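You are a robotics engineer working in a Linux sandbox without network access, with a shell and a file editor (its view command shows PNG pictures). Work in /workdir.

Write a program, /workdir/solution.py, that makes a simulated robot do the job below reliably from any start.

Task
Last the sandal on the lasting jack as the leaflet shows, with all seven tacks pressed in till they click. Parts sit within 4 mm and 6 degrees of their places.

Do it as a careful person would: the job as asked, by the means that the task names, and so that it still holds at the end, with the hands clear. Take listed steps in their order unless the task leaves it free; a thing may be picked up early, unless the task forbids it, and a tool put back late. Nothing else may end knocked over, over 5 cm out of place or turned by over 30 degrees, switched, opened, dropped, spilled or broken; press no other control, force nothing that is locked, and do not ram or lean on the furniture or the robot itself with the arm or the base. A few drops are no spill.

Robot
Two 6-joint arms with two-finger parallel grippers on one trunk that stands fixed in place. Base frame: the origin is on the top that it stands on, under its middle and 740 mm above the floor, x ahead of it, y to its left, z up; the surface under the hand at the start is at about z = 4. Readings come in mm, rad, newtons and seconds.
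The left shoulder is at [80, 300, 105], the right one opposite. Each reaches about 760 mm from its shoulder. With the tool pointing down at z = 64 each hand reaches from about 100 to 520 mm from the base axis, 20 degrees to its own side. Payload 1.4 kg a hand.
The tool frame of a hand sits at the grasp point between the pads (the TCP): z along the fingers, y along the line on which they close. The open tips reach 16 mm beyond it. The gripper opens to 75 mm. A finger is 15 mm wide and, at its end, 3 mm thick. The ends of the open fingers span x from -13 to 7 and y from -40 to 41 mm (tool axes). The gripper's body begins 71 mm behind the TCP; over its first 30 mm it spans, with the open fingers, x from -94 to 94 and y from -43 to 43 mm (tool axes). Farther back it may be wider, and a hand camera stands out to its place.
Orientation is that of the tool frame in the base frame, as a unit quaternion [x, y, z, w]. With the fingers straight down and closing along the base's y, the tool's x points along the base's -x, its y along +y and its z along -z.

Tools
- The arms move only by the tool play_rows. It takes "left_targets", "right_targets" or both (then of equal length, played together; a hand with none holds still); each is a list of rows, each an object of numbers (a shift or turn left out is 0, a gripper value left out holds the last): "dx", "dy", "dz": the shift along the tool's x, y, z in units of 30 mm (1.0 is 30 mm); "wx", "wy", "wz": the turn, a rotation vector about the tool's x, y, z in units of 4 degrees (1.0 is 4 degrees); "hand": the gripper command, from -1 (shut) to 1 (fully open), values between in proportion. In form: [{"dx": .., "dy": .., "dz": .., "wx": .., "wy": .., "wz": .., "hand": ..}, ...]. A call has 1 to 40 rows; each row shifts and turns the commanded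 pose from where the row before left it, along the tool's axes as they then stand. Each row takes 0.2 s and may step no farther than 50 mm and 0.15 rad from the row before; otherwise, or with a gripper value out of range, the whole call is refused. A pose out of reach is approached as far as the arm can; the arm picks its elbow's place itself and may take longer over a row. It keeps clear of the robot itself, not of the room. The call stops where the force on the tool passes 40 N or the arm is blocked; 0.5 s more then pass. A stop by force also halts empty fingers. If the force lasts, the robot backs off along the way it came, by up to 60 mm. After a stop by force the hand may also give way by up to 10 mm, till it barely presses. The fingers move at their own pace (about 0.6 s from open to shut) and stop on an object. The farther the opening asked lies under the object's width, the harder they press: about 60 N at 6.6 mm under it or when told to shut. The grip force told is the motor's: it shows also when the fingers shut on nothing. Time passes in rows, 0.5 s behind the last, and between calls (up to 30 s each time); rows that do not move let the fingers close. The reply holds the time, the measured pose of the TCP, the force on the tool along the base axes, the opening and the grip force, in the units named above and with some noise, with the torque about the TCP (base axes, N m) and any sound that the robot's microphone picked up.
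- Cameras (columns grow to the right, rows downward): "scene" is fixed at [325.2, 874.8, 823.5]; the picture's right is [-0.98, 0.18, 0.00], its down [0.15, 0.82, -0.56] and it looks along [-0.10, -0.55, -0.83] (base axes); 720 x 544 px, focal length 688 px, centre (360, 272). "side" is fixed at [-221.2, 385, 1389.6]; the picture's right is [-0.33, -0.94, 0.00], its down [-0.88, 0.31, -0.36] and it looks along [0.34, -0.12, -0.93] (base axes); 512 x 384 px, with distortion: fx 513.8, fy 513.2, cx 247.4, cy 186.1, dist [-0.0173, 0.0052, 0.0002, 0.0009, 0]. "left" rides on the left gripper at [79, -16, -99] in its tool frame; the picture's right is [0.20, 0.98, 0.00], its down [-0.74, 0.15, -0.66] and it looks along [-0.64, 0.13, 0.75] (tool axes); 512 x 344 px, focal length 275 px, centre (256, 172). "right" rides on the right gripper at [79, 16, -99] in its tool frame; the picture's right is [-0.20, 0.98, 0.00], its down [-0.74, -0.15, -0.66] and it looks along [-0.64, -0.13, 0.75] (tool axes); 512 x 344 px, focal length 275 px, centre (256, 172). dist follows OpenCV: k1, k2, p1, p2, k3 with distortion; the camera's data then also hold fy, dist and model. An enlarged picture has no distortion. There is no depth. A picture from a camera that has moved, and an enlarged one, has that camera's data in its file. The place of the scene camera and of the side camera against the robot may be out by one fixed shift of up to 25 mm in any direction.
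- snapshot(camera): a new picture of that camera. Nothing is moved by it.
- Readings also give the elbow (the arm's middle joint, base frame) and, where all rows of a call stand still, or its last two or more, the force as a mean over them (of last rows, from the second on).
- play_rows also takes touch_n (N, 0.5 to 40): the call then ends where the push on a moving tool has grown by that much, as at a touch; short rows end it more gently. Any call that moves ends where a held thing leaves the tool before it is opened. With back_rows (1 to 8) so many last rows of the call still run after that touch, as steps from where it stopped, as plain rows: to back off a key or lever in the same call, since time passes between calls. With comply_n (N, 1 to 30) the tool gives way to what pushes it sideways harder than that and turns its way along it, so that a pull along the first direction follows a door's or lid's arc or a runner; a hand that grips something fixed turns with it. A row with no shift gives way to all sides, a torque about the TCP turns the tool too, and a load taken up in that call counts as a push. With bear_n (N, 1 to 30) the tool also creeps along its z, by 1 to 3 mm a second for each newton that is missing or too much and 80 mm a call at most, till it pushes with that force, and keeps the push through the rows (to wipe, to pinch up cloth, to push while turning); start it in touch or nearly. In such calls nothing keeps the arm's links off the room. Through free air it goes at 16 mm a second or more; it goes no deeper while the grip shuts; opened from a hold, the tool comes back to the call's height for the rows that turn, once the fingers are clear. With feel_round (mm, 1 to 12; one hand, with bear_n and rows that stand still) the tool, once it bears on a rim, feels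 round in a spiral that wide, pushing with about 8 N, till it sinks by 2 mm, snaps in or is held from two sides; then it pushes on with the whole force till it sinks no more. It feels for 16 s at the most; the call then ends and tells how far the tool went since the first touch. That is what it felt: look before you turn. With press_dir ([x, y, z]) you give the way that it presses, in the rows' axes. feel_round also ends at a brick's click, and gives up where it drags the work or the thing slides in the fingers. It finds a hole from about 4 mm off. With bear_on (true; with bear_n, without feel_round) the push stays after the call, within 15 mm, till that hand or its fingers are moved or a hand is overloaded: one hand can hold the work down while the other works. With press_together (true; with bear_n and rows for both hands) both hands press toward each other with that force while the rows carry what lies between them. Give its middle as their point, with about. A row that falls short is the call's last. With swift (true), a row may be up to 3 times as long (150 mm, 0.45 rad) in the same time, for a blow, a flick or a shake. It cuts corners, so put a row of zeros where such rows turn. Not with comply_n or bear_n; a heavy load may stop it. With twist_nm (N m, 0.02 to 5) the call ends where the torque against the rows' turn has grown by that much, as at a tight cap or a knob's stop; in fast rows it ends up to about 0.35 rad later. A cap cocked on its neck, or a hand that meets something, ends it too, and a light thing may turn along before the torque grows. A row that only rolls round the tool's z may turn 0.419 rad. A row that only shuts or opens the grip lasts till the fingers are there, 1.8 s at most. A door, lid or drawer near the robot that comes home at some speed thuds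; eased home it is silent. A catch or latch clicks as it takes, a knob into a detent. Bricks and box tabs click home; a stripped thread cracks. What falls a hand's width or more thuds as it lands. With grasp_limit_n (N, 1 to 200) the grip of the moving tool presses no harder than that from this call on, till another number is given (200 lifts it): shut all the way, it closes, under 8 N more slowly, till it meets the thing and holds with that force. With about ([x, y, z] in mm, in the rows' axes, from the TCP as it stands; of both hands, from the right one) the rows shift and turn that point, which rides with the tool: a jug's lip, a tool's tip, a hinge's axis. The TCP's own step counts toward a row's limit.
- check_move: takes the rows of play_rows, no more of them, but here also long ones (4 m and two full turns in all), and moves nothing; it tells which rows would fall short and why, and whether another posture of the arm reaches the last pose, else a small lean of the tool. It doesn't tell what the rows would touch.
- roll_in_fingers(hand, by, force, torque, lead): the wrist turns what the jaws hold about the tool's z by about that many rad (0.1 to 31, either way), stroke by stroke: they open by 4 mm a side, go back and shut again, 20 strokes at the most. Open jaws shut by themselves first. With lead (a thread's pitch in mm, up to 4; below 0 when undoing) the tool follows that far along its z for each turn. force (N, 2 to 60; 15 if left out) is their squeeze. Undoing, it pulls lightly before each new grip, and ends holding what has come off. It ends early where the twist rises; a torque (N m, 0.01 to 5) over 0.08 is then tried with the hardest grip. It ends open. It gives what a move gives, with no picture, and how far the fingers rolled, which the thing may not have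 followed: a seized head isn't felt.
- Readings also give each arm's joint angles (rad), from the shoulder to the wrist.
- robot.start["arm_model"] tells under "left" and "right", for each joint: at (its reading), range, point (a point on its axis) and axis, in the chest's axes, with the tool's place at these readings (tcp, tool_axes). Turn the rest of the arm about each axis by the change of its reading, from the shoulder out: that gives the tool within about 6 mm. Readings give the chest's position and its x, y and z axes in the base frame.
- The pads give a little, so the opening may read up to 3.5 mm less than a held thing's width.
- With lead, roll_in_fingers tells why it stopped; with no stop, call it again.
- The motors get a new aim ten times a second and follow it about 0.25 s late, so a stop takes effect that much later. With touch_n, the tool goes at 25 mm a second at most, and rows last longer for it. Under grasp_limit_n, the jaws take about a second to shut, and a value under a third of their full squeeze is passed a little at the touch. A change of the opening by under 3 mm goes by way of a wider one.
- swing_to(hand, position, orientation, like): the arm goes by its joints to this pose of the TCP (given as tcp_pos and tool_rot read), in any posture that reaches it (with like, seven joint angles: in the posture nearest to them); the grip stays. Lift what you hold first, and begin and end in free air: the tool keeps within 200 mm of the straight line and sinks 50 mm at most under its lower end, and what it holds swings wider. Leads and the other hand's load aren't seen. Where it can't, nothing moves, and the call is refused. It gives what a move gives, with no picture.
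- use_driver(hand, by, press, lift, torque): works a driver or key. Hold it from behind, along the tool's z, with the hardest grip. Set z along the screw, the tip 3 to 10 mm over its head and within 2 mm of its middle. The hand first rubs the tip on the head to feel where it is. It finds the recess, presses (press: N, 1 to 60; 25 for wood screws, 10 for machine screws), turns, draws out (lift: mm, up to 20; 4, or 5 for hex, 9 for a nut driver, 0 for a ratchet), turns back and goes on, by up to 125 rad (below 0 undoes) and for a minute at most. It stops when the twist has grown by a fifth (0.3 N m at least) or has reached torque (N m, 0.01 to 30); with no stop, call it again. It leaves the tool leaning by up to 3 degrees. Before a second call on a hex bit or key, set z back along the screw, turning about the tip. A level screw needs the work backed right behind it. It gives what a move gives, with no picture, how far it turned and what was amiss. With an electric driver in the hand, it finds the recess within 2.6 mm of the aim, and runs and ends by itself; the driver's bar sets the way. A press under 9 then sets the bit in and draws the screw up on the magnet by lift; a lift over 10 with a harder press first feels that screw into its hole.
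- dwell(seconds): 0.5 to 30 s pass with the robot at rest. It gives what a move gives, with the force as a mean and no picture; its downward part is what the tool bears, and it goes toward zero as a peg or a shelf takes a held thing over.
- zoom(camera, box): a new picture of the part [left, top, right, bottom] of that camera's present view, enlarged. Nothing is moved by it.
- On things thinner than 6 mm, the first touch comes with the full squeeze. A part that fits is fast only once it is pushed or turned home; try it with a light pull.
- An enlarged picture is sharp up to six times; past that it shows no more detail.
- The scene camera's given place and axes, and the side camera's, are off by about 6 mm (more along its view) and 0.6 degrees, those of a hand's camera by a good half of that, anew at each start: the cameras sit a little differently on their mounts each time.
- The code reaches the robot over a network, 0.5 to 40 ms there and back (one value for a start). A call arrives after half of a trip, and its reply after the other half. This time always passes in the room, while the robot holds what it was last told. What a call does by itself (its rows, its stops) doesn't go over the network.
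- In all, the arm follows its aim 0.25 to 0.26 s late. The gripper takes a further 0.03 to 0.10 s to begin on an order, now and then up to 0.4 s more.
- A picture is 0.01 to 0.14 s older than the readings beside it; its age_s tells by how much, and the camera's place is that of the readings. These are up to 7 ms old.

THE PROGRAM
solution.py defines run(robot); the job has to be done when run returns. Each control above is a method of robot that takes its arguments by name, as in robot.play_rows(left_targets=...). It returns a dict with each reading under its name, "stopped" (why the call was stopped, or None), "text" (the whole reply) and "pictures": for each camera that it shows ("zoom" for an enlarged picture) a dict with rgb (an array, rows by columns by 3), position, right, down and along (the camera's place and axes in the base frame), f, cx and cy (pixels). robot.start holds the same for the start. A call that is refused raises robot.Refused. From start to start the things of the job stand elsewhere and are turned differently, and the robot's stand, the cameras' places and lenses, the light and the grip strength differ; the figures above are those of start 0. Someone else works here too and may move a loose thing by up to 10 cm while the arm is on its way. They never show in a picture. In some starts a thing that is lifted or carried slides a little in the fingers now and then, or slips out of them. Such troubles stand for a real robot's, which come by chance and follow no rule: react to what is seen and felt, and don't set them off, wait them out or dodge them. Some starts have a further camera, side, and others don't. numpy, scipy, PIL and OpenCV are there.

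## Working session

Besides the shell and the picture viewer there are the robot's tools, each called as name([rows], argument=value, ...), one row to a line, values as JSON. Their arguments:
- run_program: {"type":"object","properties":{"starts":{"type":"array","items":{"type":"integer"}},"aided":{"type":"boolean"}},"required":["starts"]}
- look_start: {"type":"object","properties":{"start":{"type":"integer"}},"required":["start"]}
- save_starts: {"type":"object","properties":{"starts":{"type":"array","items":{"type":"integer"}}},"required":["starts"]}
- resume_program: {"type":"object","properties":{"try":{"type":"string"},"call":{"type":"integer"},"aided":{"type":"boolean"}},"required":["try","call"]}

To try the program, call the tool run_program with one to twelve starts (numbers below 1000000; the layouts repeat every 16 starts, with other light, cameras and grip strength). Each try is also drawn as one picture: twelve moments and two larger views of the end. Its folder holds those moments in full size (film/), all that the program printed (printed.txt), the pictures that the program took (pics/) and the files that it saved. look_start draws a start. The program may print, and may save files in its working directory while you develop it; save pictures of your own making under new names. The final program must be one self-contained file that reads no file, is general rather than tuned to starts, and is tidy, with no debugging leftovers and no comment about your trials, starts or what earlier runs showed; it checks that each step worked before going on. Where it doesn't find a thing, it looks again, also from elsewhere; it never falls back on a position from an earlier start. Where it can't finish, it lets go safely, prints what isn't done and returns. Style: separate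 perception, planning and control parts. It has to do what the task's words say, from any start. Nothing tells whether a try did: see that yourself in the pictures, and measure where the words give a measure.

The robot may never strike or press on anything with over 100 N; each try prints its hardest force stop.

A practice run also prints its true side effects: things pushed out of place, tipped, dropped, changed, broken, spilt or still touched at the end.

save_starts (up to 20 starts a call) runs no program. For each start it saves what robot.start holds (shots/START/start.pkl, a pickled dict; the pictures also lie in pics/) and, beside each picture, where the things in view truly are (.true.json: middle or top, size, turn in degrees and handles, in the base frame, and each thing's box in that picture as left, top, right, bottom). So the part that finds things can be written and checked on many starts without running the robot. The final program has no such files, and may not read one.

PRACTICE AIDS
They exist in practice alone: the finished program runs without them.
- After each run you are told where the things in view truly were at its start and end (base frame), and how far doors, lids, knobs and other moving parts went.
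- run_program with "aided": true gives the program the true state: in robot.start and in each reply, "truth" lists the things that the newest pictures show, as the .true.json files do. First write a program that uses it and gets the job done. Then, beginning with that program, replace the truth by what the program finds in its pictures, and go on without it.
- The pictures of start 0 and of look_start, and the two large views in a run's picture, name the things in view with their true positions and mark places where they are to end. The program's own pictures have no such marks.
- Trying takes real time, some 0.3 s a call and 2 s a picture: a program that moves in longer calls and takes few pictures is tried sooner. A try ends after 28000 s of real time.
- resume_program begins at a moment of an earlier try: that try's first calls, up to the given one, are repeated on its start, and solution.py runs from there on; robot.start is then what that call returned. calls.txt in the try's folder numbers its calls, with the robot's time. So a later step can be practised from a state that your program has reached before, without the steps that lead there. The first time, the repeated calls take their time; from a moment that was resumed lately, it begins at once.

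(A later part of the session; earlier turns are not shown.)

```bash
cd /workdir && wc -l src/*.py && cat src/h_job.py
```

```text
   184 src/a_geom.py
    96 src/b0_mesh.py
   142 src/b1_parts.py
   151 src/b2_grasps.py
   287 src/c1_calib.py
   196 src/c2_fit.py
   283 src/c3_search.py
   198 src/d1_room.py
   662 src/d2_transfer.py
   319 src/e_arm.py
   136 src/f_look.py
   202 src/g_hands.py
   459 src/h_job.py
  3315 total


# ======================================================================
# Control: bringing a held thing to its place, by sight
# ======================================================================

class Mounting:
    """A held thing on its way onto the jack or the last (the base). The other arm watches from the side.

    Poses of the thing, and the focus (the points that matter most once it is in place), are in the base's frame.
    """

    def __init__(self, job, work, place, focus, border):
        self.job, self.scene, self.work, self.thing, self.arm = job, job.scene, work, work.arm.held, work.arm
        self.shape, self.base = self.scene.base_for(self.thing)
        self.way = inv(self.base) @ work.way
        self.focus, self.border, self.views, self.offsets = np.array(focus, float), border, [], {}
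        self.own = apply(inv(self.way[-1] if place is None else place), focus)
        self.along = X if self.thing.part in SLIDING else Z

    def tool(self, T):
        """The tool pose that gives the thing this pose on the base."""
        return self.base @ T @ inv(self.arm.in_hand)

    def miss(self, T):
        """How far the thing's points of the focus are from where the pose T puts them."""
        return apply(inv(self.base) @ self.thing.pose, self.own) - apply(T, self.own)

    def look(self, arm):
        return arm.look(np.r_[apply(self.base, self.focus), apply(self.thing.pose, self.own)], self.border)

    def measure_afresh(self, reach, goal):
        """Measures from the sides that tell most, for a thing that is next lined up at the goal.

        These pictures are kept till the thing touches something, since one side alone tells little of depth.
        """
        watcher, views = self.arm.partner, []
        tools = np.array([self.arm.pose, self.tool(goal), self.tool(self.way[-1])])
        focus = apply(self.base @ goal, self.own)
        for q in plan_watch(self.scene, watcher, (self.shape, self.base), focus, tools, self.base[:3, :3] @ self.along):
            if joint_span(q, watcher.q) > 1:
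                offset = self.offsets.get(watcher.hand.stand, np.eye(4))
                self.job.go(watcher, q, OPEN)
                self.offsets[watcher.hand.stand] = offset
            views.append(self.look(watcher))
        self.views = views + [self.look(self.arm)]
        self.fit([self.views], reach)

    def measure(self, reach=3):
        fresh = [self.look(arm) for arm in (self.arm.partner, self.arm) if not arm.parked]
        self.fit([self.views + fresh, fresh], reach)

    def fit(self, choices, reach):
        """Updates the poses of the base and of the thing in the fingers; they may be off by about reach (mm)."""
        arm, name, found = self.arm, self.thing.part.name, []
        for views, reach in ((choices[0], reach), (choices[-1], reach + 6)):
            loose, offsets = 1 if self.views else reach / 9, dict(self.offsets)
            base = Body(self.shape, self.base, (1 if self.views else 0.2) * np.array([4, 4, 3, 0.012, 0.012, 0.03]))
            held = Body(self.thing.part.mesh, arm.in_hand, loose * np.array([4, 1.5, 4, 0.05, 0.15, 0.05]), arm.name)
            base, held = fit_shapes([base, held], views, reach, samples=450, offsets=offsets)
            say("  measured %d %.2f %.2f | %.2f %.2f" % (len(views), base.support, base.seen, held.support, held.seen), "base", (apply(inv(self.base) @ base.pose, self.focus) - self.focus).mean(0).round(1), (rotvec(inv(self.base) @ base.pose) / DEG).round(1), "held", (apply(held.pose, self.own) - apply(arm.in_hand, self.own)).mean(0).round(1), (rotvec(held.pose @ inv(arm.in_hand)) / DEG).round(1), base.slips.get(arm.partner.hand.stand))  #D
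            for view in choices[-1]:  #D
                draw("m", view, [(self.shape, base.drawn[view]), (self.thing.part.mesh, held.drawn[view])])  #D
            found.append((base.support + held.support - 0.1 * len(found), base, held, offsets))
            if min(base.support, held.support) > 0.6:
                break
        _, base, held, self.offsets = max(found, key=lambda fit: fit[0])
        if held.support < 0.45:
            raise Trouble(f"the {name} is not held as it should be")
        if base.support < 0.45:
            raise Trouble(f"the place for the {name} is not where it was")
        self.base = base.pose
        arm.hold(self.thing, held.pose)
        if self.thing.part is not LAST:
            self.scene.move_assembly(base.pose)

    def come_near(self):
        self.job.reach(self.arm, self.tool(self.way[0]))
        self.measure_afresh(8, self.way[1])

    def line_up(self, T, within=0.5):
        """Moves the thing freely to a pose, and corrects it by sight."""
        self.arm.move([self.tool(T)], 8)
        for _ in range(3):
            self.settle(T, within)
            if self.views:
                self.measure()
            else:
                self.measure_afresh(4, T)
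            miss = self.miss(T)
            say("  lined up", miss.round(1).tolist())  #D
            if np.linalg.norm(miss - 0.7 * np.outer(miss @ self.along, self.along), axis=1).max() < 1.6 * within:
                return
        self.settle(T, within)

    def settle(self, T, within):
        self.arm.settle(self.tool(T), apply(self.arm.in_hand, self.own.mean(0)), within, self.base[:3, :3] @ self.along)

    def go_on(self, poses, step=4):
        """Moves the thing on through poses, where it may touch. Returns how far it stays from the last one."""
        self.arm.move([self.tool(T) for T in poses], step, free=False)
        self.views = []
        say("  short", self.miss(poses[-1]).round(1).tolist(), (rotvec(inv(self.base @ poses[-1]) @ self.thing.pose) / DEG).round(1), self.arm.force)  #D
        return self.miss(poses[-1]).mean(0)

    def thread(self, above, depth, circles=(0.8, 1.4, 2.0)):
        """Lowers the thing from a pose by a depth at which holes and pins have met.

        Where it is held up, it feels round in circles; if that fails, it is lifted and tried again a little aside.
        """
        inside = shifted(above, -depth * Z)
        for aside in np.r_[[0 * Z, 0 * Z], 1.2 * compass(4)]:
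            self.line_up(shifted(above, aside))
            short = self.go_on([shifted(inside, aside)])
            for radius in circles:
                if short[2] > 1.7:
                    short = self.go_on(shifted(inside, aside + radius * compass(8)[np.r_[0:8, 0]]), 1.0)
            self.measure()
            miss = self.miss(inside)
            say("  threaded", miss.round(1).tolist())  #D
            if miss[:, 2].max() < 2.2 and np.linalg.norm(miss[:, :2], axis=1).max() < 3:
                return
        raise Trouble(f"the {self.thing.part.name} does not go on")

    def slide(self, place):
        """Slides the thing along the sole to its place. Where it catches, it goes back and on again at another height."""
        for lift in (1.5, 0.5, 2.6, 1.5):
            along = self.miss(place).mean(0)[0]
            for share in (1, 0.5, 0) if abs(along) > 20 else (1, 0):
                short = self.go_on([shifted(place, [share * along, 0, lift])], 6)[0]
            if short * np.sign(along) < 3:
                return
            self.go_on([shifted(place, [short + 6 * np.sign(along), 0, lift])])
        raise Trouble(f"the {self.thing.part.name} does not slide home")

    def press_in(self, entry):
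        """Presses the held tack into its hole, starting a little aside by the entry, with more force while it sinks.

        Where the tip is held up, the tack is lifted, measured and tried again a little farther aside.
        """
        arm, above, seat = self.arm, self.way[1], shifted(self.way[-1], -2 * Z)
        for aside in entry + np.r_[[0 * Z, 0 * Z], 1.8 * compass(4)]:
            self.line_up(shifted(above, aside), 0.4)
            self.go_on([shifted(seat, aside + 11 * Z)])
            arm.snapped = False
            for force, highest in ((4, 99), (6.5, 8.5), (9.5, 6), (13, 6), (17, 6)):
                below = shifted(seat, aside * (force < 5) + (self.miss(seat)[0, 2] - 3) * Z)
                arm.press([self.tool(below)], arm.in_hand[:3, 3], -force * Z)
                say("  pressed", force, self.miss(seat).round(1), arm.force, arm.snapped)  #D
                if arm.snapped:
                    return
                if self.miss(seat)[0, 2] > highest:
                    break
            else:
                return
            arm.relax()
        raise Trouble("the tack does not go in")

    def release(self, rest):
        """Lets go of the thing, which is to settle in the pose rest. Returns the pose in which it is then seen."""
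        guesses = [rest, inv(self.base) @ self.thing.pose]
        self.job.let_go(self.arm, self.work)
        self.thing.pose, self.border = self.base @ rest, self.border + 10
        seen = self.inspect(self.thing, guesses)
        if seen is None:
            self.job.seek_again(self.thing)
            raise Trouble(f"the {self.thing.part.name} has not stayed where it was put")
        return seen

    def inspect(self, thing, guesses):
        """Measures a thing on the jack or the last, together with what it is on. Returns its pose there, or None."""
        part, (shape, base), found = thing.part, self.scene.base_for(thing), []
        views = [self.look(arm) for arm in (self.arm.partner, self.arm) if not arm.parked]
        for reach, guess in itertools.product((3.5, 9), guesses):
            bodies = [Body(shape, base, (1.5, 1.5, 1, 0.01, 0.01, 0.02)),
                      Body(part.mesh, base @ guess, reach * np.array([0.8, 0.8, 0.8, 0.012, 0.012, 0.012]))]
            under, fit = fit_shapes(bodies, views, reach, samples=450, offsets=dict(self.offsets))
            say("  inspected %.2f %.2f | %.2f %.2f" % (under.support, under.seen, fit.support, fit.seen), dpose(under.pose, fit.pose))  #D
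            found.append((under.support + fit.support - 0.03 * len(found), under, fit))
            if min(under.support, fit.support) > 0.72:
                break
        _, under, fit = max(found, key=lambda fit: fit[0])
        for view in views:  #D
            draw("i", view, [(shape, under.drawn[view]), (part.mesh, fit.drawn[view])])  #D
        if fit.support < 0.45:
            return None
        if part is not LAST:
            self.scene.move_assembly(under.pose)
        thing.pose = fit.pose
        return inv(under.pose) @ fit.pose


# ======================================================================
# The job
# ======================================================================

def laid_flat(T, z):
    return pose([T[0, 3], T[1, 3], z], rot(Z * math.atan2(T[1, 0], T[0, 0])))


def misfit(T, place, points):
    """By how much the pose T has these points off their places, at the most: sideways and in height."""
    off = apply(T @ inv(place), points) - points
    return np.linalg.norm(off[:, :2], axis=1).max(), np.abs(off[:, 2]).max()


def tab_holes(part):
    return np.array([(x, y, TAB_TOP) for x, y in HOLES[part.name] if y])


class Job(Handling):
    MOST_TRIES = 9

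    def __init__(self, robot):
        super().__init__(robot)
        self.clicked, self.tries = [], 0

    def mount_last(self, last):
        self.clear_the_way()
        work = self.fetch(last, goal_site(self.scene, last, pose()))
        checkpoint(self, "last held")  #D
        mounting = Mounting(self, work, None, [(-19.5, 0, 61), (19.5, 0, 61)], 75)
        mounting.come_near()
        mounting.thread(mounting.way[1], 10, ())
        for z in (17, 6, 0):
            mounting.go_on([shifted(LAST_ON_JACK, z * Z)])
        seen = mounting.release(LAST_ON_JACK)
        sideways, height = misfit(seen, LAST_ON_JACK, apply(LAST_ON_JACK, [(30, 0, -40), (110, 20, 0), (110, -20, 0)]))
        say("  verdict", sideways, height)  #D
        last.placed = sideways < 4.5 and height < 3.5

    def mount_sheet(self, thing):
        place, pins = PLACES[thing.part], np.array([(x, 0, 8) for x in PINS])
        work = self.fetch(thing, goal_site(self.scene, thing, place))
        checkpoint(self, thing.part.name + " held")  #D
        mounting = Mounting(self, work, None, pins, 60 if thing.part is INSOLE_PART else 35)
        mounting.come_near()
        mounting.thread(mounting.way[1], 8)
        rest = laid_flat(mounting.way[-1], place[2, 3])
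        sideways, height = misfit(mounting.release(rest), rest, pins)
        say("  verdict", sideways, height)  #D
        if sideways < 2.5 and height < 2.5:
            thing.pose, thing.placed = self.scene.thing(LAST).pose @ place, True

    def hang(self, thing):
        """Slides a strap or the heel piece onto the last, as far as the hold allows."""
        place = PLACES[thing.part]
        work = self.fetch(thing, goal_site(self.scene, thing, place))
        checkpoint(self, thing.part.name + " held")  #D
        mounting = Mounting(self, work, place, tab_holes(thing.part), 45)
        say("  way", mounting.way[:, :3, 3].round(1).tolist())  #D
        mounting.come_near()
        mounting.line_up(mounting.way[1], 0.7)
        mounting.go_on(mounting.way[2:], 6)
        mounting.measure()
        if gap(mounting.way[-1], place)[0] < 1:
            mounting.along = Z
            mounting.line_up(shifted(place, 1.0 * Z))
        mounting.release(laid_flat(inv(mounting.base) @ thing.pose, TAB_TOP))

    def slide_home(self, thing):
        """Takes a strap or the heel piece where it hangs on the last, and slides it to its place."""
        place = PLACES[thing.part]
        plan = plan_direct(self.arms, *slide_sites(self.scene, thing, place))
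        if plan is None:
            raise Trouble(f"no hand can slide the {thing.part.name} home")
        _, take, work = plan
        try:
            if not self.close_on(thing, take):
                raise Trouble(f"the {thing.part.name} is not held as it should be")
            mounting = Mounting(self, work, place, tab_holes(thing.part), 45)
            mounting.measure_afresh(5, place)
            mounting.slide(place)
            mounting.along = Z
            mounting.line_up(shifted(place, 1.0 * Z))
        except Trouble:
            if take.arm.held:
                self.let_go(take.arm, take)
            raise
        mounting.release(laid_flat(inv(mounting.base) @ thing.pose, TAB_TOP))

    def mount_piece(self, thing):
        """One stage in bringing a strap or the heel piece to its place. The more tries it has had, the less it must be true."""
        last, place = self.scene.thing(LAST), PLACES[thing.part]

        def within(sideways, height):
            off = misfit(inv(last.pose) @ thing.pose, place, tab_holes(thing.part))
            say("  verdict", np.round(off, 1))  #D
            return thing in self.scene.lying() and off[0] < sideways and off[1] < height

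        tolerance = min(1.0 + 0.3 * self.tries, 3.0)
        if not within(90, 9):
            self.hang(thing)
        elif not within(tolerance - 0.5, 2.5):
            self.slide_home(thing)
        if within(tolerance, 2.5):
            thing.pose, thing.placed = last.pose @ laid_flat(inv(last.pose) @ thing.pose, TAB_TOP), True

    def choose_tack(self, goal):
        """The tack in a hand, or else the one that is best got to the goal."""
        tacks = self.scene.loose(TACK)
        held = [arm.held for arm in self.arms if arm.held in tacks]
        plans = [] if held else [plan_direct(self.arms, pick_site(self.scene, tack), goal) for tack in tacks]
        say("  tack costs", [plan and round(plan[0], 1) for plan in plans])  #D
        return held[0] if held else tacks[np.argmin([(plan[0] if plan else 20) + 3 * len(t.missed) for plan, t in zip(plans, tacks)])]

    def set_tack(self, part, hole):
        """Presses a tack into one of the holes that go with a part."""
        last, piece, place = self.scene.thing(LAST), self.scene.thing(part), tack_place(hole)
        goal = goal_site(self.scene, self.scene.loose(TACK)[0], place)
        tack = self.choose_tack(goal)
        work = self.fetch(tack, goal)
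        checkpoint(self, "tack held")  #D
        mounting = Mounting(self, work, None, [apply(place, -TACK_PIN * Z)], 34)
        off = apply(inv(last.pose) @ piece.pose @ inv(PLACES[part]), place[:3, 3]) - place[:3, 3]
        mounting.come_near()
        mounting.press_in(0.35 * off * [1, 1, 0] * bool(hole[1]))
        if work.arm.snapped:
            self.clicked.append(hole)
            tack.placed = True
            try:
                self.let_go(work.arm, work)
            finally:
                tack.pose = last.pose @ place
        else:
            seen = mounting.release(shifted(mounting.way[-1], 1.5 * Z))
            tack.placed = np.linalg.norm(seen[:2, 3] - hole) < 3 and seen[2, 2] > 0.97
        if work.arm.snapped and any(other[1] and other not in self.clicked for other in HOLES[part.name]):
            mounting.focus, mounting.border = tab_holes(part), 35
            mounting.inspect(piece, [inv(last.pose) @ piece.pose])
            piece.pose = last.pose @ laid_flat(inv(last.pose) @ piece.pose, TAB_TOP)

    def push_home(self, tack, hole):
        """Presses on a tack that stands in its hole with the shut fingertips."""
        work = next(iter(push_site(self.scene, tack).all(self.arms)), None)
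        if work is None:
            raise Trouble("no hand can press on the tack")
        arm, tool = work.arm, work.way[-1] @ work.grasp.pose
        self.reach(arm, shifted(tool, -30 * work.direction), 0)
        shape, base = self.scene.assembly(), self.scene.thing(LAST).pose
        fit = fit_shape(shape, base, [arm.look(tack.middle[None], 45)], 6, (4, 4, 2, 0.01, 0.01, 0.02))
        if fit.support < 0.45:
            raise Trouble("the last is not where it was")
        self.scene.move_assembly(fit.pose)
        tool, point = fit.pose @ inv(base) @ tool, apply(inv(work.grasp.pose), (TACK_HEAD + 3) * Z)
        arm.move([tool], 8)
        arm.settle(tool, point, 0.8)
        arm.snapped = False
        for force in (4, 9, 15, 22):
            arm.press([shifted(tool, (arm.pose[2, 3] - tool[2, 3] - 5) * Z)], point, -force * Z)
            say("  pushed", force, (arm.pose[:3, 3] - tool[:3, 3]).round(1), arm.force, arm.snapped)  #D
            if arm.snapped:
                self.clicked.append(hole)
                tack.pose = fit.pose @ tack_place(hole)
                break
        arm.back_out()

    def clear_the_way(self):
        """Sets aside what lies where the mounted last would keep the hands from it."""
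        for thing in self.scene.lying():
            if thing.part is not LAST and thing in self.scene.things and under_the_work(self.scene, thing):
                self.set_aside(thing)

    def audit(self):
        """Looks whether all that was put in place is still there; what is not counts as loose or as lost."""
        last, views = self.scene.thing(LAST), self.view_sandal()
        if not views:
            return
        whole = max((fit_shape(self.scene.assembly(), last.pose, views, reach, (5, 5, 3, 0.02, 0.02, 0.04), [(JACK, self.scene.jack)])
                     for reach in (4, 10)), key=lambda fit: fit.support)
        say("  audit", round(whole.support, 2), dpose(last.pose, whole.pose))  #D
        if whole.support < 0.35:
            raise Trouble("the last is not where it was")
        self.scene.move_assembly(whole.pose)
        for thing in [t for t in self.scene.things if t.placed and t is not last]:
            part, before = thing.part, thing.pose
            tacked = any(hole in self.clicked for hole in HOLES.get(part.name, [])) or part is INSOLE_PART and self.clicked
            if tacked or part is TACK and any(self.scene.tack_at(hole) is thing for hole in self.clicked):
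                continue
            fit = fit_shape(part.mesh, before, views, 3, (3, 3, 1.5, 0.02, 0.02, 0.05), self.scene.blockers(thing))
            colour = np.mean([shade(part, fit.pose, view, LAST) for view in views])
            say("  audit", part.name, round(fit.support, 2), round(fit.seen, 2), round(colour, 2), dpose(before, fit.pose))  #D
            if fit.seen > 0.3 and (fit.support < 0.42 or colour < -0.1 or gap(before, fit.pose)[0] > 3):
                thing.placed = False
                self.seek_again(thing)

    def steps_left(self):
        """The leaflet's steps that are not done: a part, and the hole if a tack is to go through it."""
        placed = [thing.part for thing in self.scene.things if thing.placed]
        return [(part, hole) for part in PLACES for hole in [None] * (part not in placed) + HOLES.get(part.name, [])
                if hole not in self.clicked]

    def do_step(self, part, hole):
        say("STEP", part.name, hole, self.tries)  #D
        needed = TACK if hole else part
        for arm in self.arms:
            if arm.held and arm.held.part is not needed:
                self.set_aside(arm.held)
        standing = hole and self.scene.tack_at(hole)
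        if standing:
            self.push_home(standing, hole)
        elif not self.scene.loose(needed):
            self.find_missing(needed)
            report(self)  #D
        elif hole:
            self.set_tack(part, hole)
        else:
            mount = self.mount_last if part is LAST else self.mount_piece if part in SLIDING else self.mount_sheet
            mount(self.scene.thing(part))

    def take_bearings(self, setbacks):
        """After a setback, or if something was heard to fall, puts the hands in order and checks the sandal."""
        if setbacks or any(arm.thudded for arm in self.arms):
            self.recover(afresh=setbacks > 1)
            for arm in self.arms:
                arm.thudded = False
            if any(thing.placed for thing in self.scene.things):
                self.audit()

    def do(self):
        """Works through the steps. After a setback a step is tried again."""
        tries, setbacks = collections.Counter(), []
        while self.steps_left():
            try:
                self.take_bearings(len(setbacks))
                step = self.steps_left()[0]
                self.tries = tries[step] = tries[step] + 1
                if self.tries > self.MOST_TRIES:
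                    break
                self.do_step(*step)
                setbacks = []
            except (Trouble, self.robot.Refused) as trouble:
                say("TROUBLE", trouble)  #D
                setbacks.append(trouble)
                if len(setbacks) > self.MOST_TRIES:
                    break
            checkpoint(self, "after step")  #D
        if self.steps_left():
            raise setbacks[-1] if setbacks else Trouble("a part does not come to its place")

    def withdraw(self):
        """Lays down what the hands still hold, and takes them clear."""
        with contextlib.suppress(Trouble):
            self.recover(afresh=True)
        for arm in self.arms + self.arms:
            if not arm.parked:
                with contextlib.suppress(Trouble):
                    self.park(arm)


def run(robot):
    job = Job(robot)
    try:
        job.survey()
        job.do()
    except (Trouble, robot.Refused) as trouble:
        left = [f"the tack at {hole} mm" if hole else f"the {part.name}" for part, hole in job.steps_left()]
        print(f"Stopped, as {trouble}. Not in place: {', '.join(left)}.")
    job.withdraw()
```

```bash
cd /workdir && cat src/e_arm.py src/f_look.py
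```

```text
# ======================================================================
# Control: one arm with its gripper and its camera
# ======================================================================

class Trouble(Exception):
    """A step did not go as planned."""


class Stopped(Trouble):
    """The robot ended a move before its last row."""


class Barred(Stopped):
    """The robot kept the arm from a pose."""


def eased(length):
    """The shares of a way at which its rows end; the length is given in longest rows."""
    for count in itertools.count(1):
        k = np.arange(count)
        pace = np.minimum(np.minimum((k + 1) / 2.2, ((count - k) / 3.6) ** 1.6), 1)
        if pace.sum() >= length:
            return np.cumsum(pace) / pace.sum()


class Arm:
    """Poses and joint angles are the true ones, by the calibration, unless they are called readings."""

    STIFFNESS = np.array([80, 80, 80, 10, 10, 10.0])        # N m / rad
    FRICTION = np.array([2.6, 5.5, 5.5, 4.5, 2.8, 2.7]) / 1000      # rad by which a moving joint trails
    STICTION = np.array([6, 10, 12, 10, 10, 8]) / 1000              # and by which a resting one may stick
    MOST_LEAD = 0.19        # rad; an arm that trails by more counts as blocked
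    BENDING = 0.09          # what the links give, as a share of what the motors give
    PARK = np.array([-0.5, 0.1, 1.4, 1.0, 1.57, 0])

    def __init__(self, robot, name):
        self.robot, self.name = robot, name
        self.kin = Kinematics(robot.start["arm_model"][name], np.round(np.array(robot.start["chest position"]) / 5) * 5)
        self.heading, self.bias, self.stand, self.held, self.in_hand = np.zeros(6), np.zeros(6), 0, None, None
        self.grasp = self.partner = None
        self.lens, self.mounts, self.barred, self.trail = robot.start["pictures"][name], [], [], []
        self.snapped = self.thudded = False     # what has been heard while this arm moved
        self.doubt = 0.0        # how little the commanded pose is known since a move was cut short (0 to 1)
        self.read(robot.start)
        self.command, self.parked = self.kin.forward(self.q_read), False
        self.calibration = Calibration(self.kin, inv(self.reading) @ told_pose(self.lens))
        self.balls = hand_balls(np.sign(self.calibration.told_mount[1, 3]))

    def read(self, reply):
        self.reading = pose(reply[self.name + "_tcp_pos"], Rotation.from_quat(reply[self.name + "_tool_rot"]).as_matrix())
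        self.q_read = self.kin.inverse(self.kin.level @ self.reading)
        self.opening, self.force = reply[self.name + "_opening"], np.array(reply[self.name + "_ft_force"])

    @property
    def q(self):
        return self.q_read + self.calibration.error(self.q_read, self.heading)

    @property
    def pose(self):
        return self.kin.forward(self.q)

    @property
    def camera(self):
        return self.pose @ self.calibration.mount()

    def learn_camera(self, views):
        """Takes the camera's told mount and its colour cast from all its pictures so far."""
        mounts = np.array(self.mounts)
        self.calibration.told_mount = pose(mounts[:, :3, 3].mean(0), Rotation.from_matrix(mounts[:, :3, :3]).mean().as_matrix())
        self.calibration.bench_hue = bench_hue(views)
        for view in views:
            view.update()

    def level(self, change):
        self.kin.level, self.command = change @ self.kin.level, change @ self.command

    def margin(self, q):
        """How far (rad) postures are from the joints' ends, and from those that the robot does not allow."""
        margin = np.array(self.kin.margin(q - self.calibration.values[:6]))
        folded = (margin > 0) & ((q[..., 2] > 2.0) | (np.abs(q[..., 0]) > 1.5))
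        if folded.any():
            room = guarded_room(self.kin, q[folded], 20) - 60 * np.maximum(q[folded][:, 2] - 2.45, 0)
            margin[folded] = np.minimum(margin[folded], LEAST_MARGIN + (room + 22) / 190)
        for barred in self.barred:
            margin = np.minimum(margin, joint_span(q, barred) / 200 - 0.1)
        return margin

    def hold(self, thing, in_hand=None):
        self.held, self.in_hand = thing, in_hand
        if thing:
            thing.pose = self.pose @ in_hand

    def give(self, q, force, point):
        """By how much the joints' commands must lead for a force (N) on the world at a point of the tool."""
        points, axes, tool = self.kin.joint_lines(q)
        return np.cross(axes, apply(tool, point) - points) @ force / 1000 / self.STIFFNESS

    def carrying(self, q):
        if not self.held or self.held.part is not LAST:
            return 0
        return self.give(q, LAST_WEIGHT * Z, apply(self.in_hand, LAST_BALANCE))

    def rows(self, commands):
        steps = [inv(a) @ b for a, b in zip([self.command, *commands], commands)]
        values = [np.r_[step[:3, 3] / 30, rotvec(step) / (4 * DEG)].tolist() for step in steps]
        return [dict(zip(("dx", "dy", "dz", "wx", "wy", "wz"), row)) for row in values]

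    def play(self, commands, opening=None, **options):
        """Plays commanded poses as rows; a step that is too long for a row takes several."""
        steps = [(a, b, int(np.divide(gap(a, b), (49, 0.145)).max()) + 1) for a, b in zip([self.command, *commands], commands)]
        poses = [self.command] + [blend(a, b, (k + 1) / count) for a, b, count in steps for k in range(count)]
        rows, self.command = self.rows(poses[1:]), commands[-1]
        if opening is not None:
            rows[0]["hand"] = float(np.clip(2 * opening / OPEN - 1, -1, 1))
        self.stand, self.parked = self.stand + 1, False
        for first in range(0, len(rows), 40):
            reply = self.robot.play_rows(**{self.name + "_targets": rows[first:first + 40]}, **options)
            self.read(reply)
            self.partner.read(reply)
            heard = " ".join(line for line in reply["text"].splitlines() if "heard" in line)
            self.snapped |= "snap" in heard or "click" in heard
            self.thudded |= "thud" in heard
            if reply["stopped"]:
                self.command, self.doubt = self.kin.forward(self.q_read), 1.0
                raise Stopped(f"the {self.name} arm was stopped: {reply['stopped']}")
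            if short := re.search(r"out of reach.*?row (\d+).*?short by ([\d.]+) mm and ([\d.]+) rad", reply["text"]):
                before, aim = poses[first + int(short[1]) - 1:][:2]
                share = np.divide([float(short[2]), float(short[3])], np.add(gap(before, aim), (0.5, 0.01))).max()
                self.command, self.doubt = blend(aim, before, min(share, 1)), 0.7
                raise Barred(f"the {self.name} arm has fallen short")

    def follow(self, path, opening=None, press=None, free=True):
        """Goes through postures, one a row. Each joint's command leads by what its friction and its load take.

        press adds a lead for each row. Only a free arm learns from where it comes to rest.
        """
        q, start, heading, commands = self.q, self.q_read, self.heading, []
        lead = self.kin.inverse(self.command) - self.q_read - self.carrying(q) - self.bias
        lead = np.clip(lead, -self.STICTION, self.STICTION)
        for k, target in enumerate(path):
            way = np.sign(target - q) * (np.abs(target - q) > 0.0005)
            lead = np.where(way == 0, lead, way * np.maximum(way * lead, self.FRICTION))
            q, heading = np.where(way == 0, q, target), np.where(way == 0, heading, way)
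            reading = q - self.calibration.error(q, heading)
            commands.append(reading + lead + self.bias + self.carrying(q) + (0 if press is None else press[k]))
        servo = dict(arm=self.name, before=self.q_read, old=self.kin.inverse(self.command), commands=np.array(commands), target=path[-1] - self.calibration.error(path[-1], heading), bias=self.bias, carrying=self.carrying(q), free=free, press=press)  #D
        if press is None:
            self.check(np.array(commands))
        before = start if len(path) < 3 else reading - 0.01 * heading
        self.heading = self.heading if len(path) < 3 else heading
        try:
            self.play(self.kin.forward(np.array(commands)), opening)
        except Barred:
            self.barred += [path[-1]] * (press is None)
            raise
        finally:
            self.heading = np.clip(self.heading + (self.q_read - before) / self.calibration.PLAY[0], -1, 1)
            if self.held:
                self.held.pose = self.pose @ self.in_hand
        keep_servo(dict(servo, after=self.q_read))  #D
        if free:
            self.learn(commands[-1], self.q_read - start, heading)

    def learn(self, command, moved, heading):
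        """Learns from where a free move has ended how the joints sag, and what the commanded pose truly is."""
        lead, far = command - self.q_read - self.carrying(self.q), np.abs(moved).max() > 0.1
        error = self.doubt * (lead - heading * self.FRICTION - self.bias)
        error += lead - error - np.clip(lead - error, -0.04, 0.04)
        self.command, lead = self.kin.forward(command - error), lead - error
        self.doubt = min(self.doubt / (1 + self.doubt * far), 0.6) * (self.doubt > 0.1)
        self.bias = self.bias + (0.6 if far else 0.3) * (moved * heading > 0.002) * (lead - heading * self.FRICTION - self.bias)
        self.bias = np.clip(self.bias, lead - self.STICTION, lead + self.STICTION)

    def check(self, postures):
        """Asks the robot about a way that leads close to its own body, and bars the postures that it refuses."""
        rooms = guarded_room(self.kin, postures, self.opening)
        if rooms.min() < 40:
            some = postures[::-1][::len(postures) // 40 + 1][::-1]
            if "fall short" in self.robot.check_move(**{self.name + "_targets": self.rows(self.kin.forward(some))})["text"]:
                self.barred.append(postures[rooms.argmin()] + self.q - self.q_read)
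                raise Trouble(f"the {self.name} arm may not go so near the robot")

    def may_reach(self, tool, opening):
        """Asks the robot about a tool pose close to its own body, and bars the posture if it is refused."""
        q = self.kin.inverse(tool)
        if guarded_room(self.kin, q, opening) > 30:
            return True
        if abs(opening - self.opening) > 3:
            self.grip(opening)
        rows = self.rows([self.kin.forward(q - self.calibration.error(q) + self.bias)])
        allowed = "no clear posture" not in self.robot.check_move(**{self.name + "_targets": rows})["text"]
        self.barred += [q] * (not allowed)
        say("  may reach", self.name, tool[:3, 3].round(), allowed)  #D
        return allowed

    def paced(self, postures, step):
        """Rows along a fine chain of postures that start and end gently."""
        if np.isnan(postures).any() or self.margin(postures[1:]).min() < min(self.margin(postures[0]), 0) - 0.01:
            raise Trouble(f"the {self.name} arm cannot reach that far")
        tools = self.kin.forward(postures)
        gaps = np.array([gap(a, b) for a, b in zip(tools, tools[1:])])
        run = np.r_[0, np.cumsum(np.max(gaps / [step, min(0.125, step / 180)], 1) + 1e-9)]
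        marks = eased(run[-1]) * run[-1]
        return np.column_stack([np.interp(marks, run, joint) for joint in postures.T])

    def travel(self, route, opening=None):
        step, self.trail = 26 if self.held and self.held.part is LAST else 43, []
        self.follow(np.concatenate([self.paced(np.linspace(a, b, 30), step) for a, b in zip([self.q] + route, route)]), opening)

    def line(self, poses, step):
        poses = [self.pose] + list(poses)
        self.trail += poses[:-1]
        fine = [blend(a, b, share) for a, b in zip(poses, poses[1:]) for share in np.arange(6) / 6] + poses[-1:]
        return self.paced(self.kin.inverse(np.array(fine)), step)

    def move(self, poses, step=14, opening=None, free=True):
        """Moves the tool in straight lines through poses."""
        self.follow(self.line(poses, step), opening, free=free)

    def back_out(self, step=8):
        """Goes back, without the loops, along the straight moves made since the tool was last in free air."""
        poses, k = [self.pose], len(self.trail)
        while k > 0:
            k = next((n for n in range(k) if gap(self.trail[n], poses[-1])[0] < 9), k - 1)
            poses.append(self.trail[k])
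        if len(poses) > 1:
            self.move(poses[1:], step, free=False)
        self.trail = []

    def settle(self, T, point=(0, 0, 8), within=0.5, along=Z, tries=8, free=True):
        """Nudges the arm till a point of the tool is where the pose T puts it; along one direction it may be farther off.

        The joints stick and slip, so each nudge uses only the few that promise the least scatter.
        """
        weights = np.eye(3) - 0.7 * np.outer(along, along)
        for attempt in range(tries):
            q, now = self.q, self.pose
            miss = np.r_[weights @ (apply(T, point) - apply(now, point)), 25 * rotvec(T @ inv(now))]
            say("    settle", miss.round(1))  #D
            if np.linalg.norm(miss) > 4 or np.linalg.norm(miss[3:]) > 0.8:
                self.move([T], 8, free=free)
                if attempt and np.linalg.norm(miss[:3]) > 4 and gap(now, self.pose)[0] < 0.6:
                    raise Trouble(f"the {self.name} hand is held up")
            elif np.linalg.norm(miss[:3]) < within * (1 + attempt / 10):
                break
            else:
                points, axes, _ = self.kin.joint_lines(q)
                levers, best = np.c_[np.cross(axes, apply(now, point) - points) @ weights, 25 * axes], (np.inf, 0)
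                for joints in (list(c) for n in (1, 2, 3) for c in itertools.combinations(range(6), n)):
                    turns = np.zeros(6)
                    turns[joints] = np.linalg.lstsq(levers[joints].T, miss, rcond=None)[0]
                    cost = ((turns @ levers - miss) ** 2).sum() + ((0.0016 * levers[joints]) ** 2).sum() + 200 * turns @ turns
                    best = (cost, turns) if cost < best[0] else best
                self.follow([q + best[1]], free=free)

    def grip(self, opening, force=200):
        self.play([self.command], opening, grasp_limit_n=force)

    def touch_down(self, direction, expected, most=8.0):
        """Creeps along a direction till the tool is held up, about the expected distance on. Returns how far it went."""
        start, ahead = self.pose, expected + 1.5
        while True:
            self.move([shifted(start, ahead * direction)], 4, free=False)
            gone = np.dot(self.pose[:3, 3] - start[:3, 3], direction)
            say("  touch", round(ahead, 1), round(gone, 1), self.force)  #D
            if ahead - gone > 1.4 or ahead > expected + most:
                return gone
            ahead += 2.0

    def press(self, poses, point, force, step=4):
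        """Moves through poses while a point of the tool pushes with a force (N), or with what a soft posture bears.

        Returns by how much the links then bend, so that the tool is not as far along as it reads.
        """
        path = self.line(poses, step)
        path, lead = np.r_[path, path[-1:]], self.give(path[-1], force, point)
        shares = np.minimum(0.5 + np.arange(len(path)) / 4, 1) * min(self.MOST_LEAD / np.abs(lead).max(), 1)
        with contextlib.suppress(Stopped):
            self.follow(path, press=np.outer(shares, lead), free=False)
        return self.BENDING * np.dot(apply(self.command, point) - apply(self.reading, point), unit(force))

    def relax(self):
        """Takes away what the command leads by, so that the tool presses on nothing."""
        self.play([self.kin.forward(self.q_read + self.bias + self.carrying(self.q))])

    def look(self, points=None, border=6.0):
        """A picture, enlarged so that it just holds these points with a border (mm) around them."""
        width, height = self.lens["rgb"].shape[1::-1]
        span = width
        if points is not None:
            seen = apply(inv(self.camera), points)
            depth = np.maximum(seen[:, 2:], 30)
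            pixels = self.lens["f"] * seen[:, :2] / depth + [self.lens["cx"], self.lens["cy"]]
            margin = self.lens["f"] * border / depth
            low, high = np.maximum((pixels - margin).min(0), 0), np.minimum((pixels + margin).max(0), [width, height])
            span = max(((high - low) * [1, width / height]).max(), width / 6)
        if span > 0.85 * width:
            picture = self.robot.snapshot(camera=self.name)["pictures"][self.name]
        else:
            size = np.array([span, span * height / width])
            corner = np.clip((low + high - size) / 2, 0, [width, height] - size)
            picture = self.robot.zoom(camera=self.name, box=[float(v) for v in np.r_[corner, corner + size]])["pictures"]["zoom"]
        self.mounts.append(inv(self.reading) @ told_pose(picture))
        view = View(picture, self.calibration, self.heading, self.hand, self.beside)
        keep_view(self, view)  #D
        return view

    @property
    def hand(self):
        return Hand(self.name, (self.name, self.stand), self.pose, self.opening, self.held and (self.held.part.mesh, self.in_hand))

    @property
    def beside(self):
        return None if self.partner.parked else self.partner.hand

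    def viewpoint(self, q):
        return Viewpoint(self.lens, self.calibration.mount(), self.hand._replace(tool=self.kin.forward(q)), self.beside)


# ======================================================================
# Control: moving the arms about, and looking for things
# ======================================================================

SURVEY = {"left": [(0.22, -0.25, 1.81, 1.37, 1.15, 0.24), (0.47, -0.21, 1.64, 1.14, 0.95, 1.48), (0.49, 0.06, 1.76, 0.82, 1.03, 1.55),
                   (0.69, 0.43, 1.12, 1.17, 0.94, 1.37), (0.82, 0.06, 1.45, 1.41, 1.42, 1.76), (0.91, 0.01, 1.64, 1.12, 2.12, -1.0),
                   (0.89, -0.52, 2.07, 1.07, 2.08, -1.6), (1.01, 0.09, 1.66, 1.33, 2.24, -1.75)],
          "right": [(0.55, 0.39, 1.16, 1.36, 1.0, 0.4), (0.56, -0.44, 1.81, 1.34, 1.18, 0.81), (0.27, -0.41, 2.15, 0.96, 0.96, 1.76),
                    (0.18, 0.01, 1.53, 1.36, 0.84, 1.66), (0.79, 0.53, 1.02, 1.45, 0.97, 1.18), (1.02, -0.07, 1.84, 1.42, 2.29, -0.94),
                    (0.97, 0.3, 1.35, 0.98, 2.23, -1.72), (1.03, -0.41, 1.74, 1.31, 2.1, -1.69)]}


class Lookout:
    """Moves the arms through free air and keeps the scene up to date."""

    def __init__(self, robot):
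        self.robot = robot
        self.arms = [Arm(robot, "left"), Arm(robot, "right")]
        self.arms[0].partner, self.arms[1].partner = self.arms[::-1]
        self.scene = Scene(self.arms)
        self.views = []     # the pictures of the bench taken since anything on it was last moved
        self.sought = 0     # how many of the lost things have been searched for

    def make_way(self, arm):
        if not arm.partner.parked and not arm.partner.held:
            self.park(arm.partner)

    def go(self, arm, q, opening=None):
        if q is not Arm.PARK:
            self.make_way(arm)
        if arm.margin(q) < 0:
            raise Trouble(f"the {arm.name} arm cannot reach that far")
        if posture_room(arm, q[None], arm.opening, Obstacles(arm_clouds(arm.partner, arm.partner.q, arm.partner.opening)))[0] < -3:
            raise Trouble(f"the {arm.partner.name} arm is in the way")
        load = apply(arm.in_hand, arm.held.part.sketch) if arm.held else None
        route = plan_route(arm, q, max(arm.opening, opening or 0), self.scene.around(arm), load)
        if route is None:
            raise Trouble(f"the {arm.name} arm finds no free route")
        arm.travel(route, opening)

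    def reach(self, arm, tool, opening=None):
        self.go(arm, arm.kin.inverse(tool), opening)

    def park(self, arm):
        self.go(arm, Arm.PARK)
        arm.parked = True

    def survey(self):
        """Calibrates the arms on the bench, finds the jack, and levels the base frame by it."""
        for arm in self.arms:
            arm.travel([arm.q - [0, 0.27, 0, 0, 0, 0]])
        for turn in (0, 0.25, -0.25):
            for arm in self.arms:
                for q in SURVEY[arm.name]:
                    self.go(arm, np.array(q) + [turn, 0, 0, 0, 0, 0])
                    self.views.append(arm.look())
                arm.learn_camera([view for view in self.views if view.calibration is arm.calibration])
            support = calibrate(self.views)
            jack = find_jack(self.views)
            say("calibration", support, "jack", jack.merit, jack.pose[:3, 3])  #D
            if np.median(support) > 40 and jack.merit > 0.5:
                break
        else:
            raise Trouble("the lasting jack is not to be seen")
        self.scene.jack = pose(jack.pose[:3, 3] * [1, 1, 0], rot(Z * math.atan2(jack.pose[1, 0], jack.pose[0, 0])))
        for arm in self.arms:
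            arm.level(self.scene.jack @ inv(jack.pose))
        for view in self.views:
            view.update()

    def peek(self, middle, radius, earlier=(), zoom=False):
        """A picture of a place from a free hand, from another side than the earlier ones."""
        plan = plan_view(self.scene, [arm for arm in self.arms if not arm.held], middle, radius, earlier)
        if plan is None:
            return []
        if not plan[0].partner.parked:
            self.park(plan[0].partner)
        self.go(*plan, OPEN)
        self.views.append(plan[0].look(middle[None] if zoom else None, 1.5 * radius + 12))
        return self.views[-1:]

    def cover(self, hunting=False, visited=None, most=8):
        """Takes pictures of the parts of the bench that the present ones show least."""
        visited = [] if visited is None else visited
        for _ in range(most):
            place, lack = blind_spot(self.views, self.scene.jack, self.scene.footprints(), visited, hunting)
            say("  blind spot", place.round(), round(lack, 2))  #D
            if lack < 0.3 and not hunting:
                break
            self.peek(place, 70, best_views(self.views, place, 30, 2))
            visited.append(place)

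    def examine(self, part, middle, expected=(), without=()):
        """The best fit of a part near a place, from close pictures of two sides."""
        views = self.peek(middle, part.radius, zoom=True)
        views += self.peek(middle, part.radius, views, zoom=True)
        blockers = [(BENCH, self.scene.jack)] + [(t.part.mesh, t.pose) for t in self.scene.lying(without) if t.part is not TACK]
        fit = Search(part, middle, views, [(LEAFLET, self.scene.jack)], blockers).best(expected)
        say("  examined", part.name, middle.round(), part.middle(fit.pose).round(), round(fit.support, 2), round(fit.merit, 2))  #D
        return fit

    def view_sandal(self):
        middle = apply(self.scene.thing(LAST).pose, LAST.centre * [1, 1, 0])
        views = self.peek(middle, 75, zoom=True)
        return views + self.peek(middle, 75, views, zoom=True)

    def take_stock(self, part, rejected, **where):
        """Adds to the scene what the present pictures show of a kind of part; doubtful ones get a closer look."""
        for fit in self.scene.find(part, self.views, self.scene.missing(part), rejected, **where):
            middle = part.middle(fit.pose)
            if 0.42 < fit.merit < SURE:
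                fit = self.examine(part, middle, [fit.pose])
            twin = any(t.part is part and np.linalg.norm(t.middle - part.middle(fit.pose)) < 9 for t in self.scene.lying())
            if fit.merit > 0.68 and not twin:
                self.scene.things.append(Thing(part, fit.pose))
            else:
                rejected.append(middle)

    def find_missing(self, needed, rounds=6):
        """Looks for all that is not in the scene, till at least the needed kind of part is at hand."""
        rejected, visited, self.sought = collections.defaultdict(list), [], len(self.scene.lost)
        self.cover(most=12)
        for attempt in range(rounds):
            for part in (LAST, INSOLE_PART, HEEL, BAND, VAMP, SHANK_PART, TACK):
                if self.scene.missing(part) > 0:
                    self.take_stock(part, rejected[part], everywhere=attempt % 3 == 2)
                if self.scene.missing(part) > 0 and attempt % 3 == 1 and any(t.placed for t in self.scene.things):
                    self.view_sandal()
                    self.take_stock(part, rejected[part], on_sole=True)
            at_hand = any(t.part is needed and not t.placed for t in self.scene.things)
            if at_hand and (attempt >= 2 or not any(self.scene.missing(part) > 0 for part in PARTS)):
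                return
            self.cover(True, visited, 2)
        raise Trouble(f"no {needed.name} is to be seen")
```

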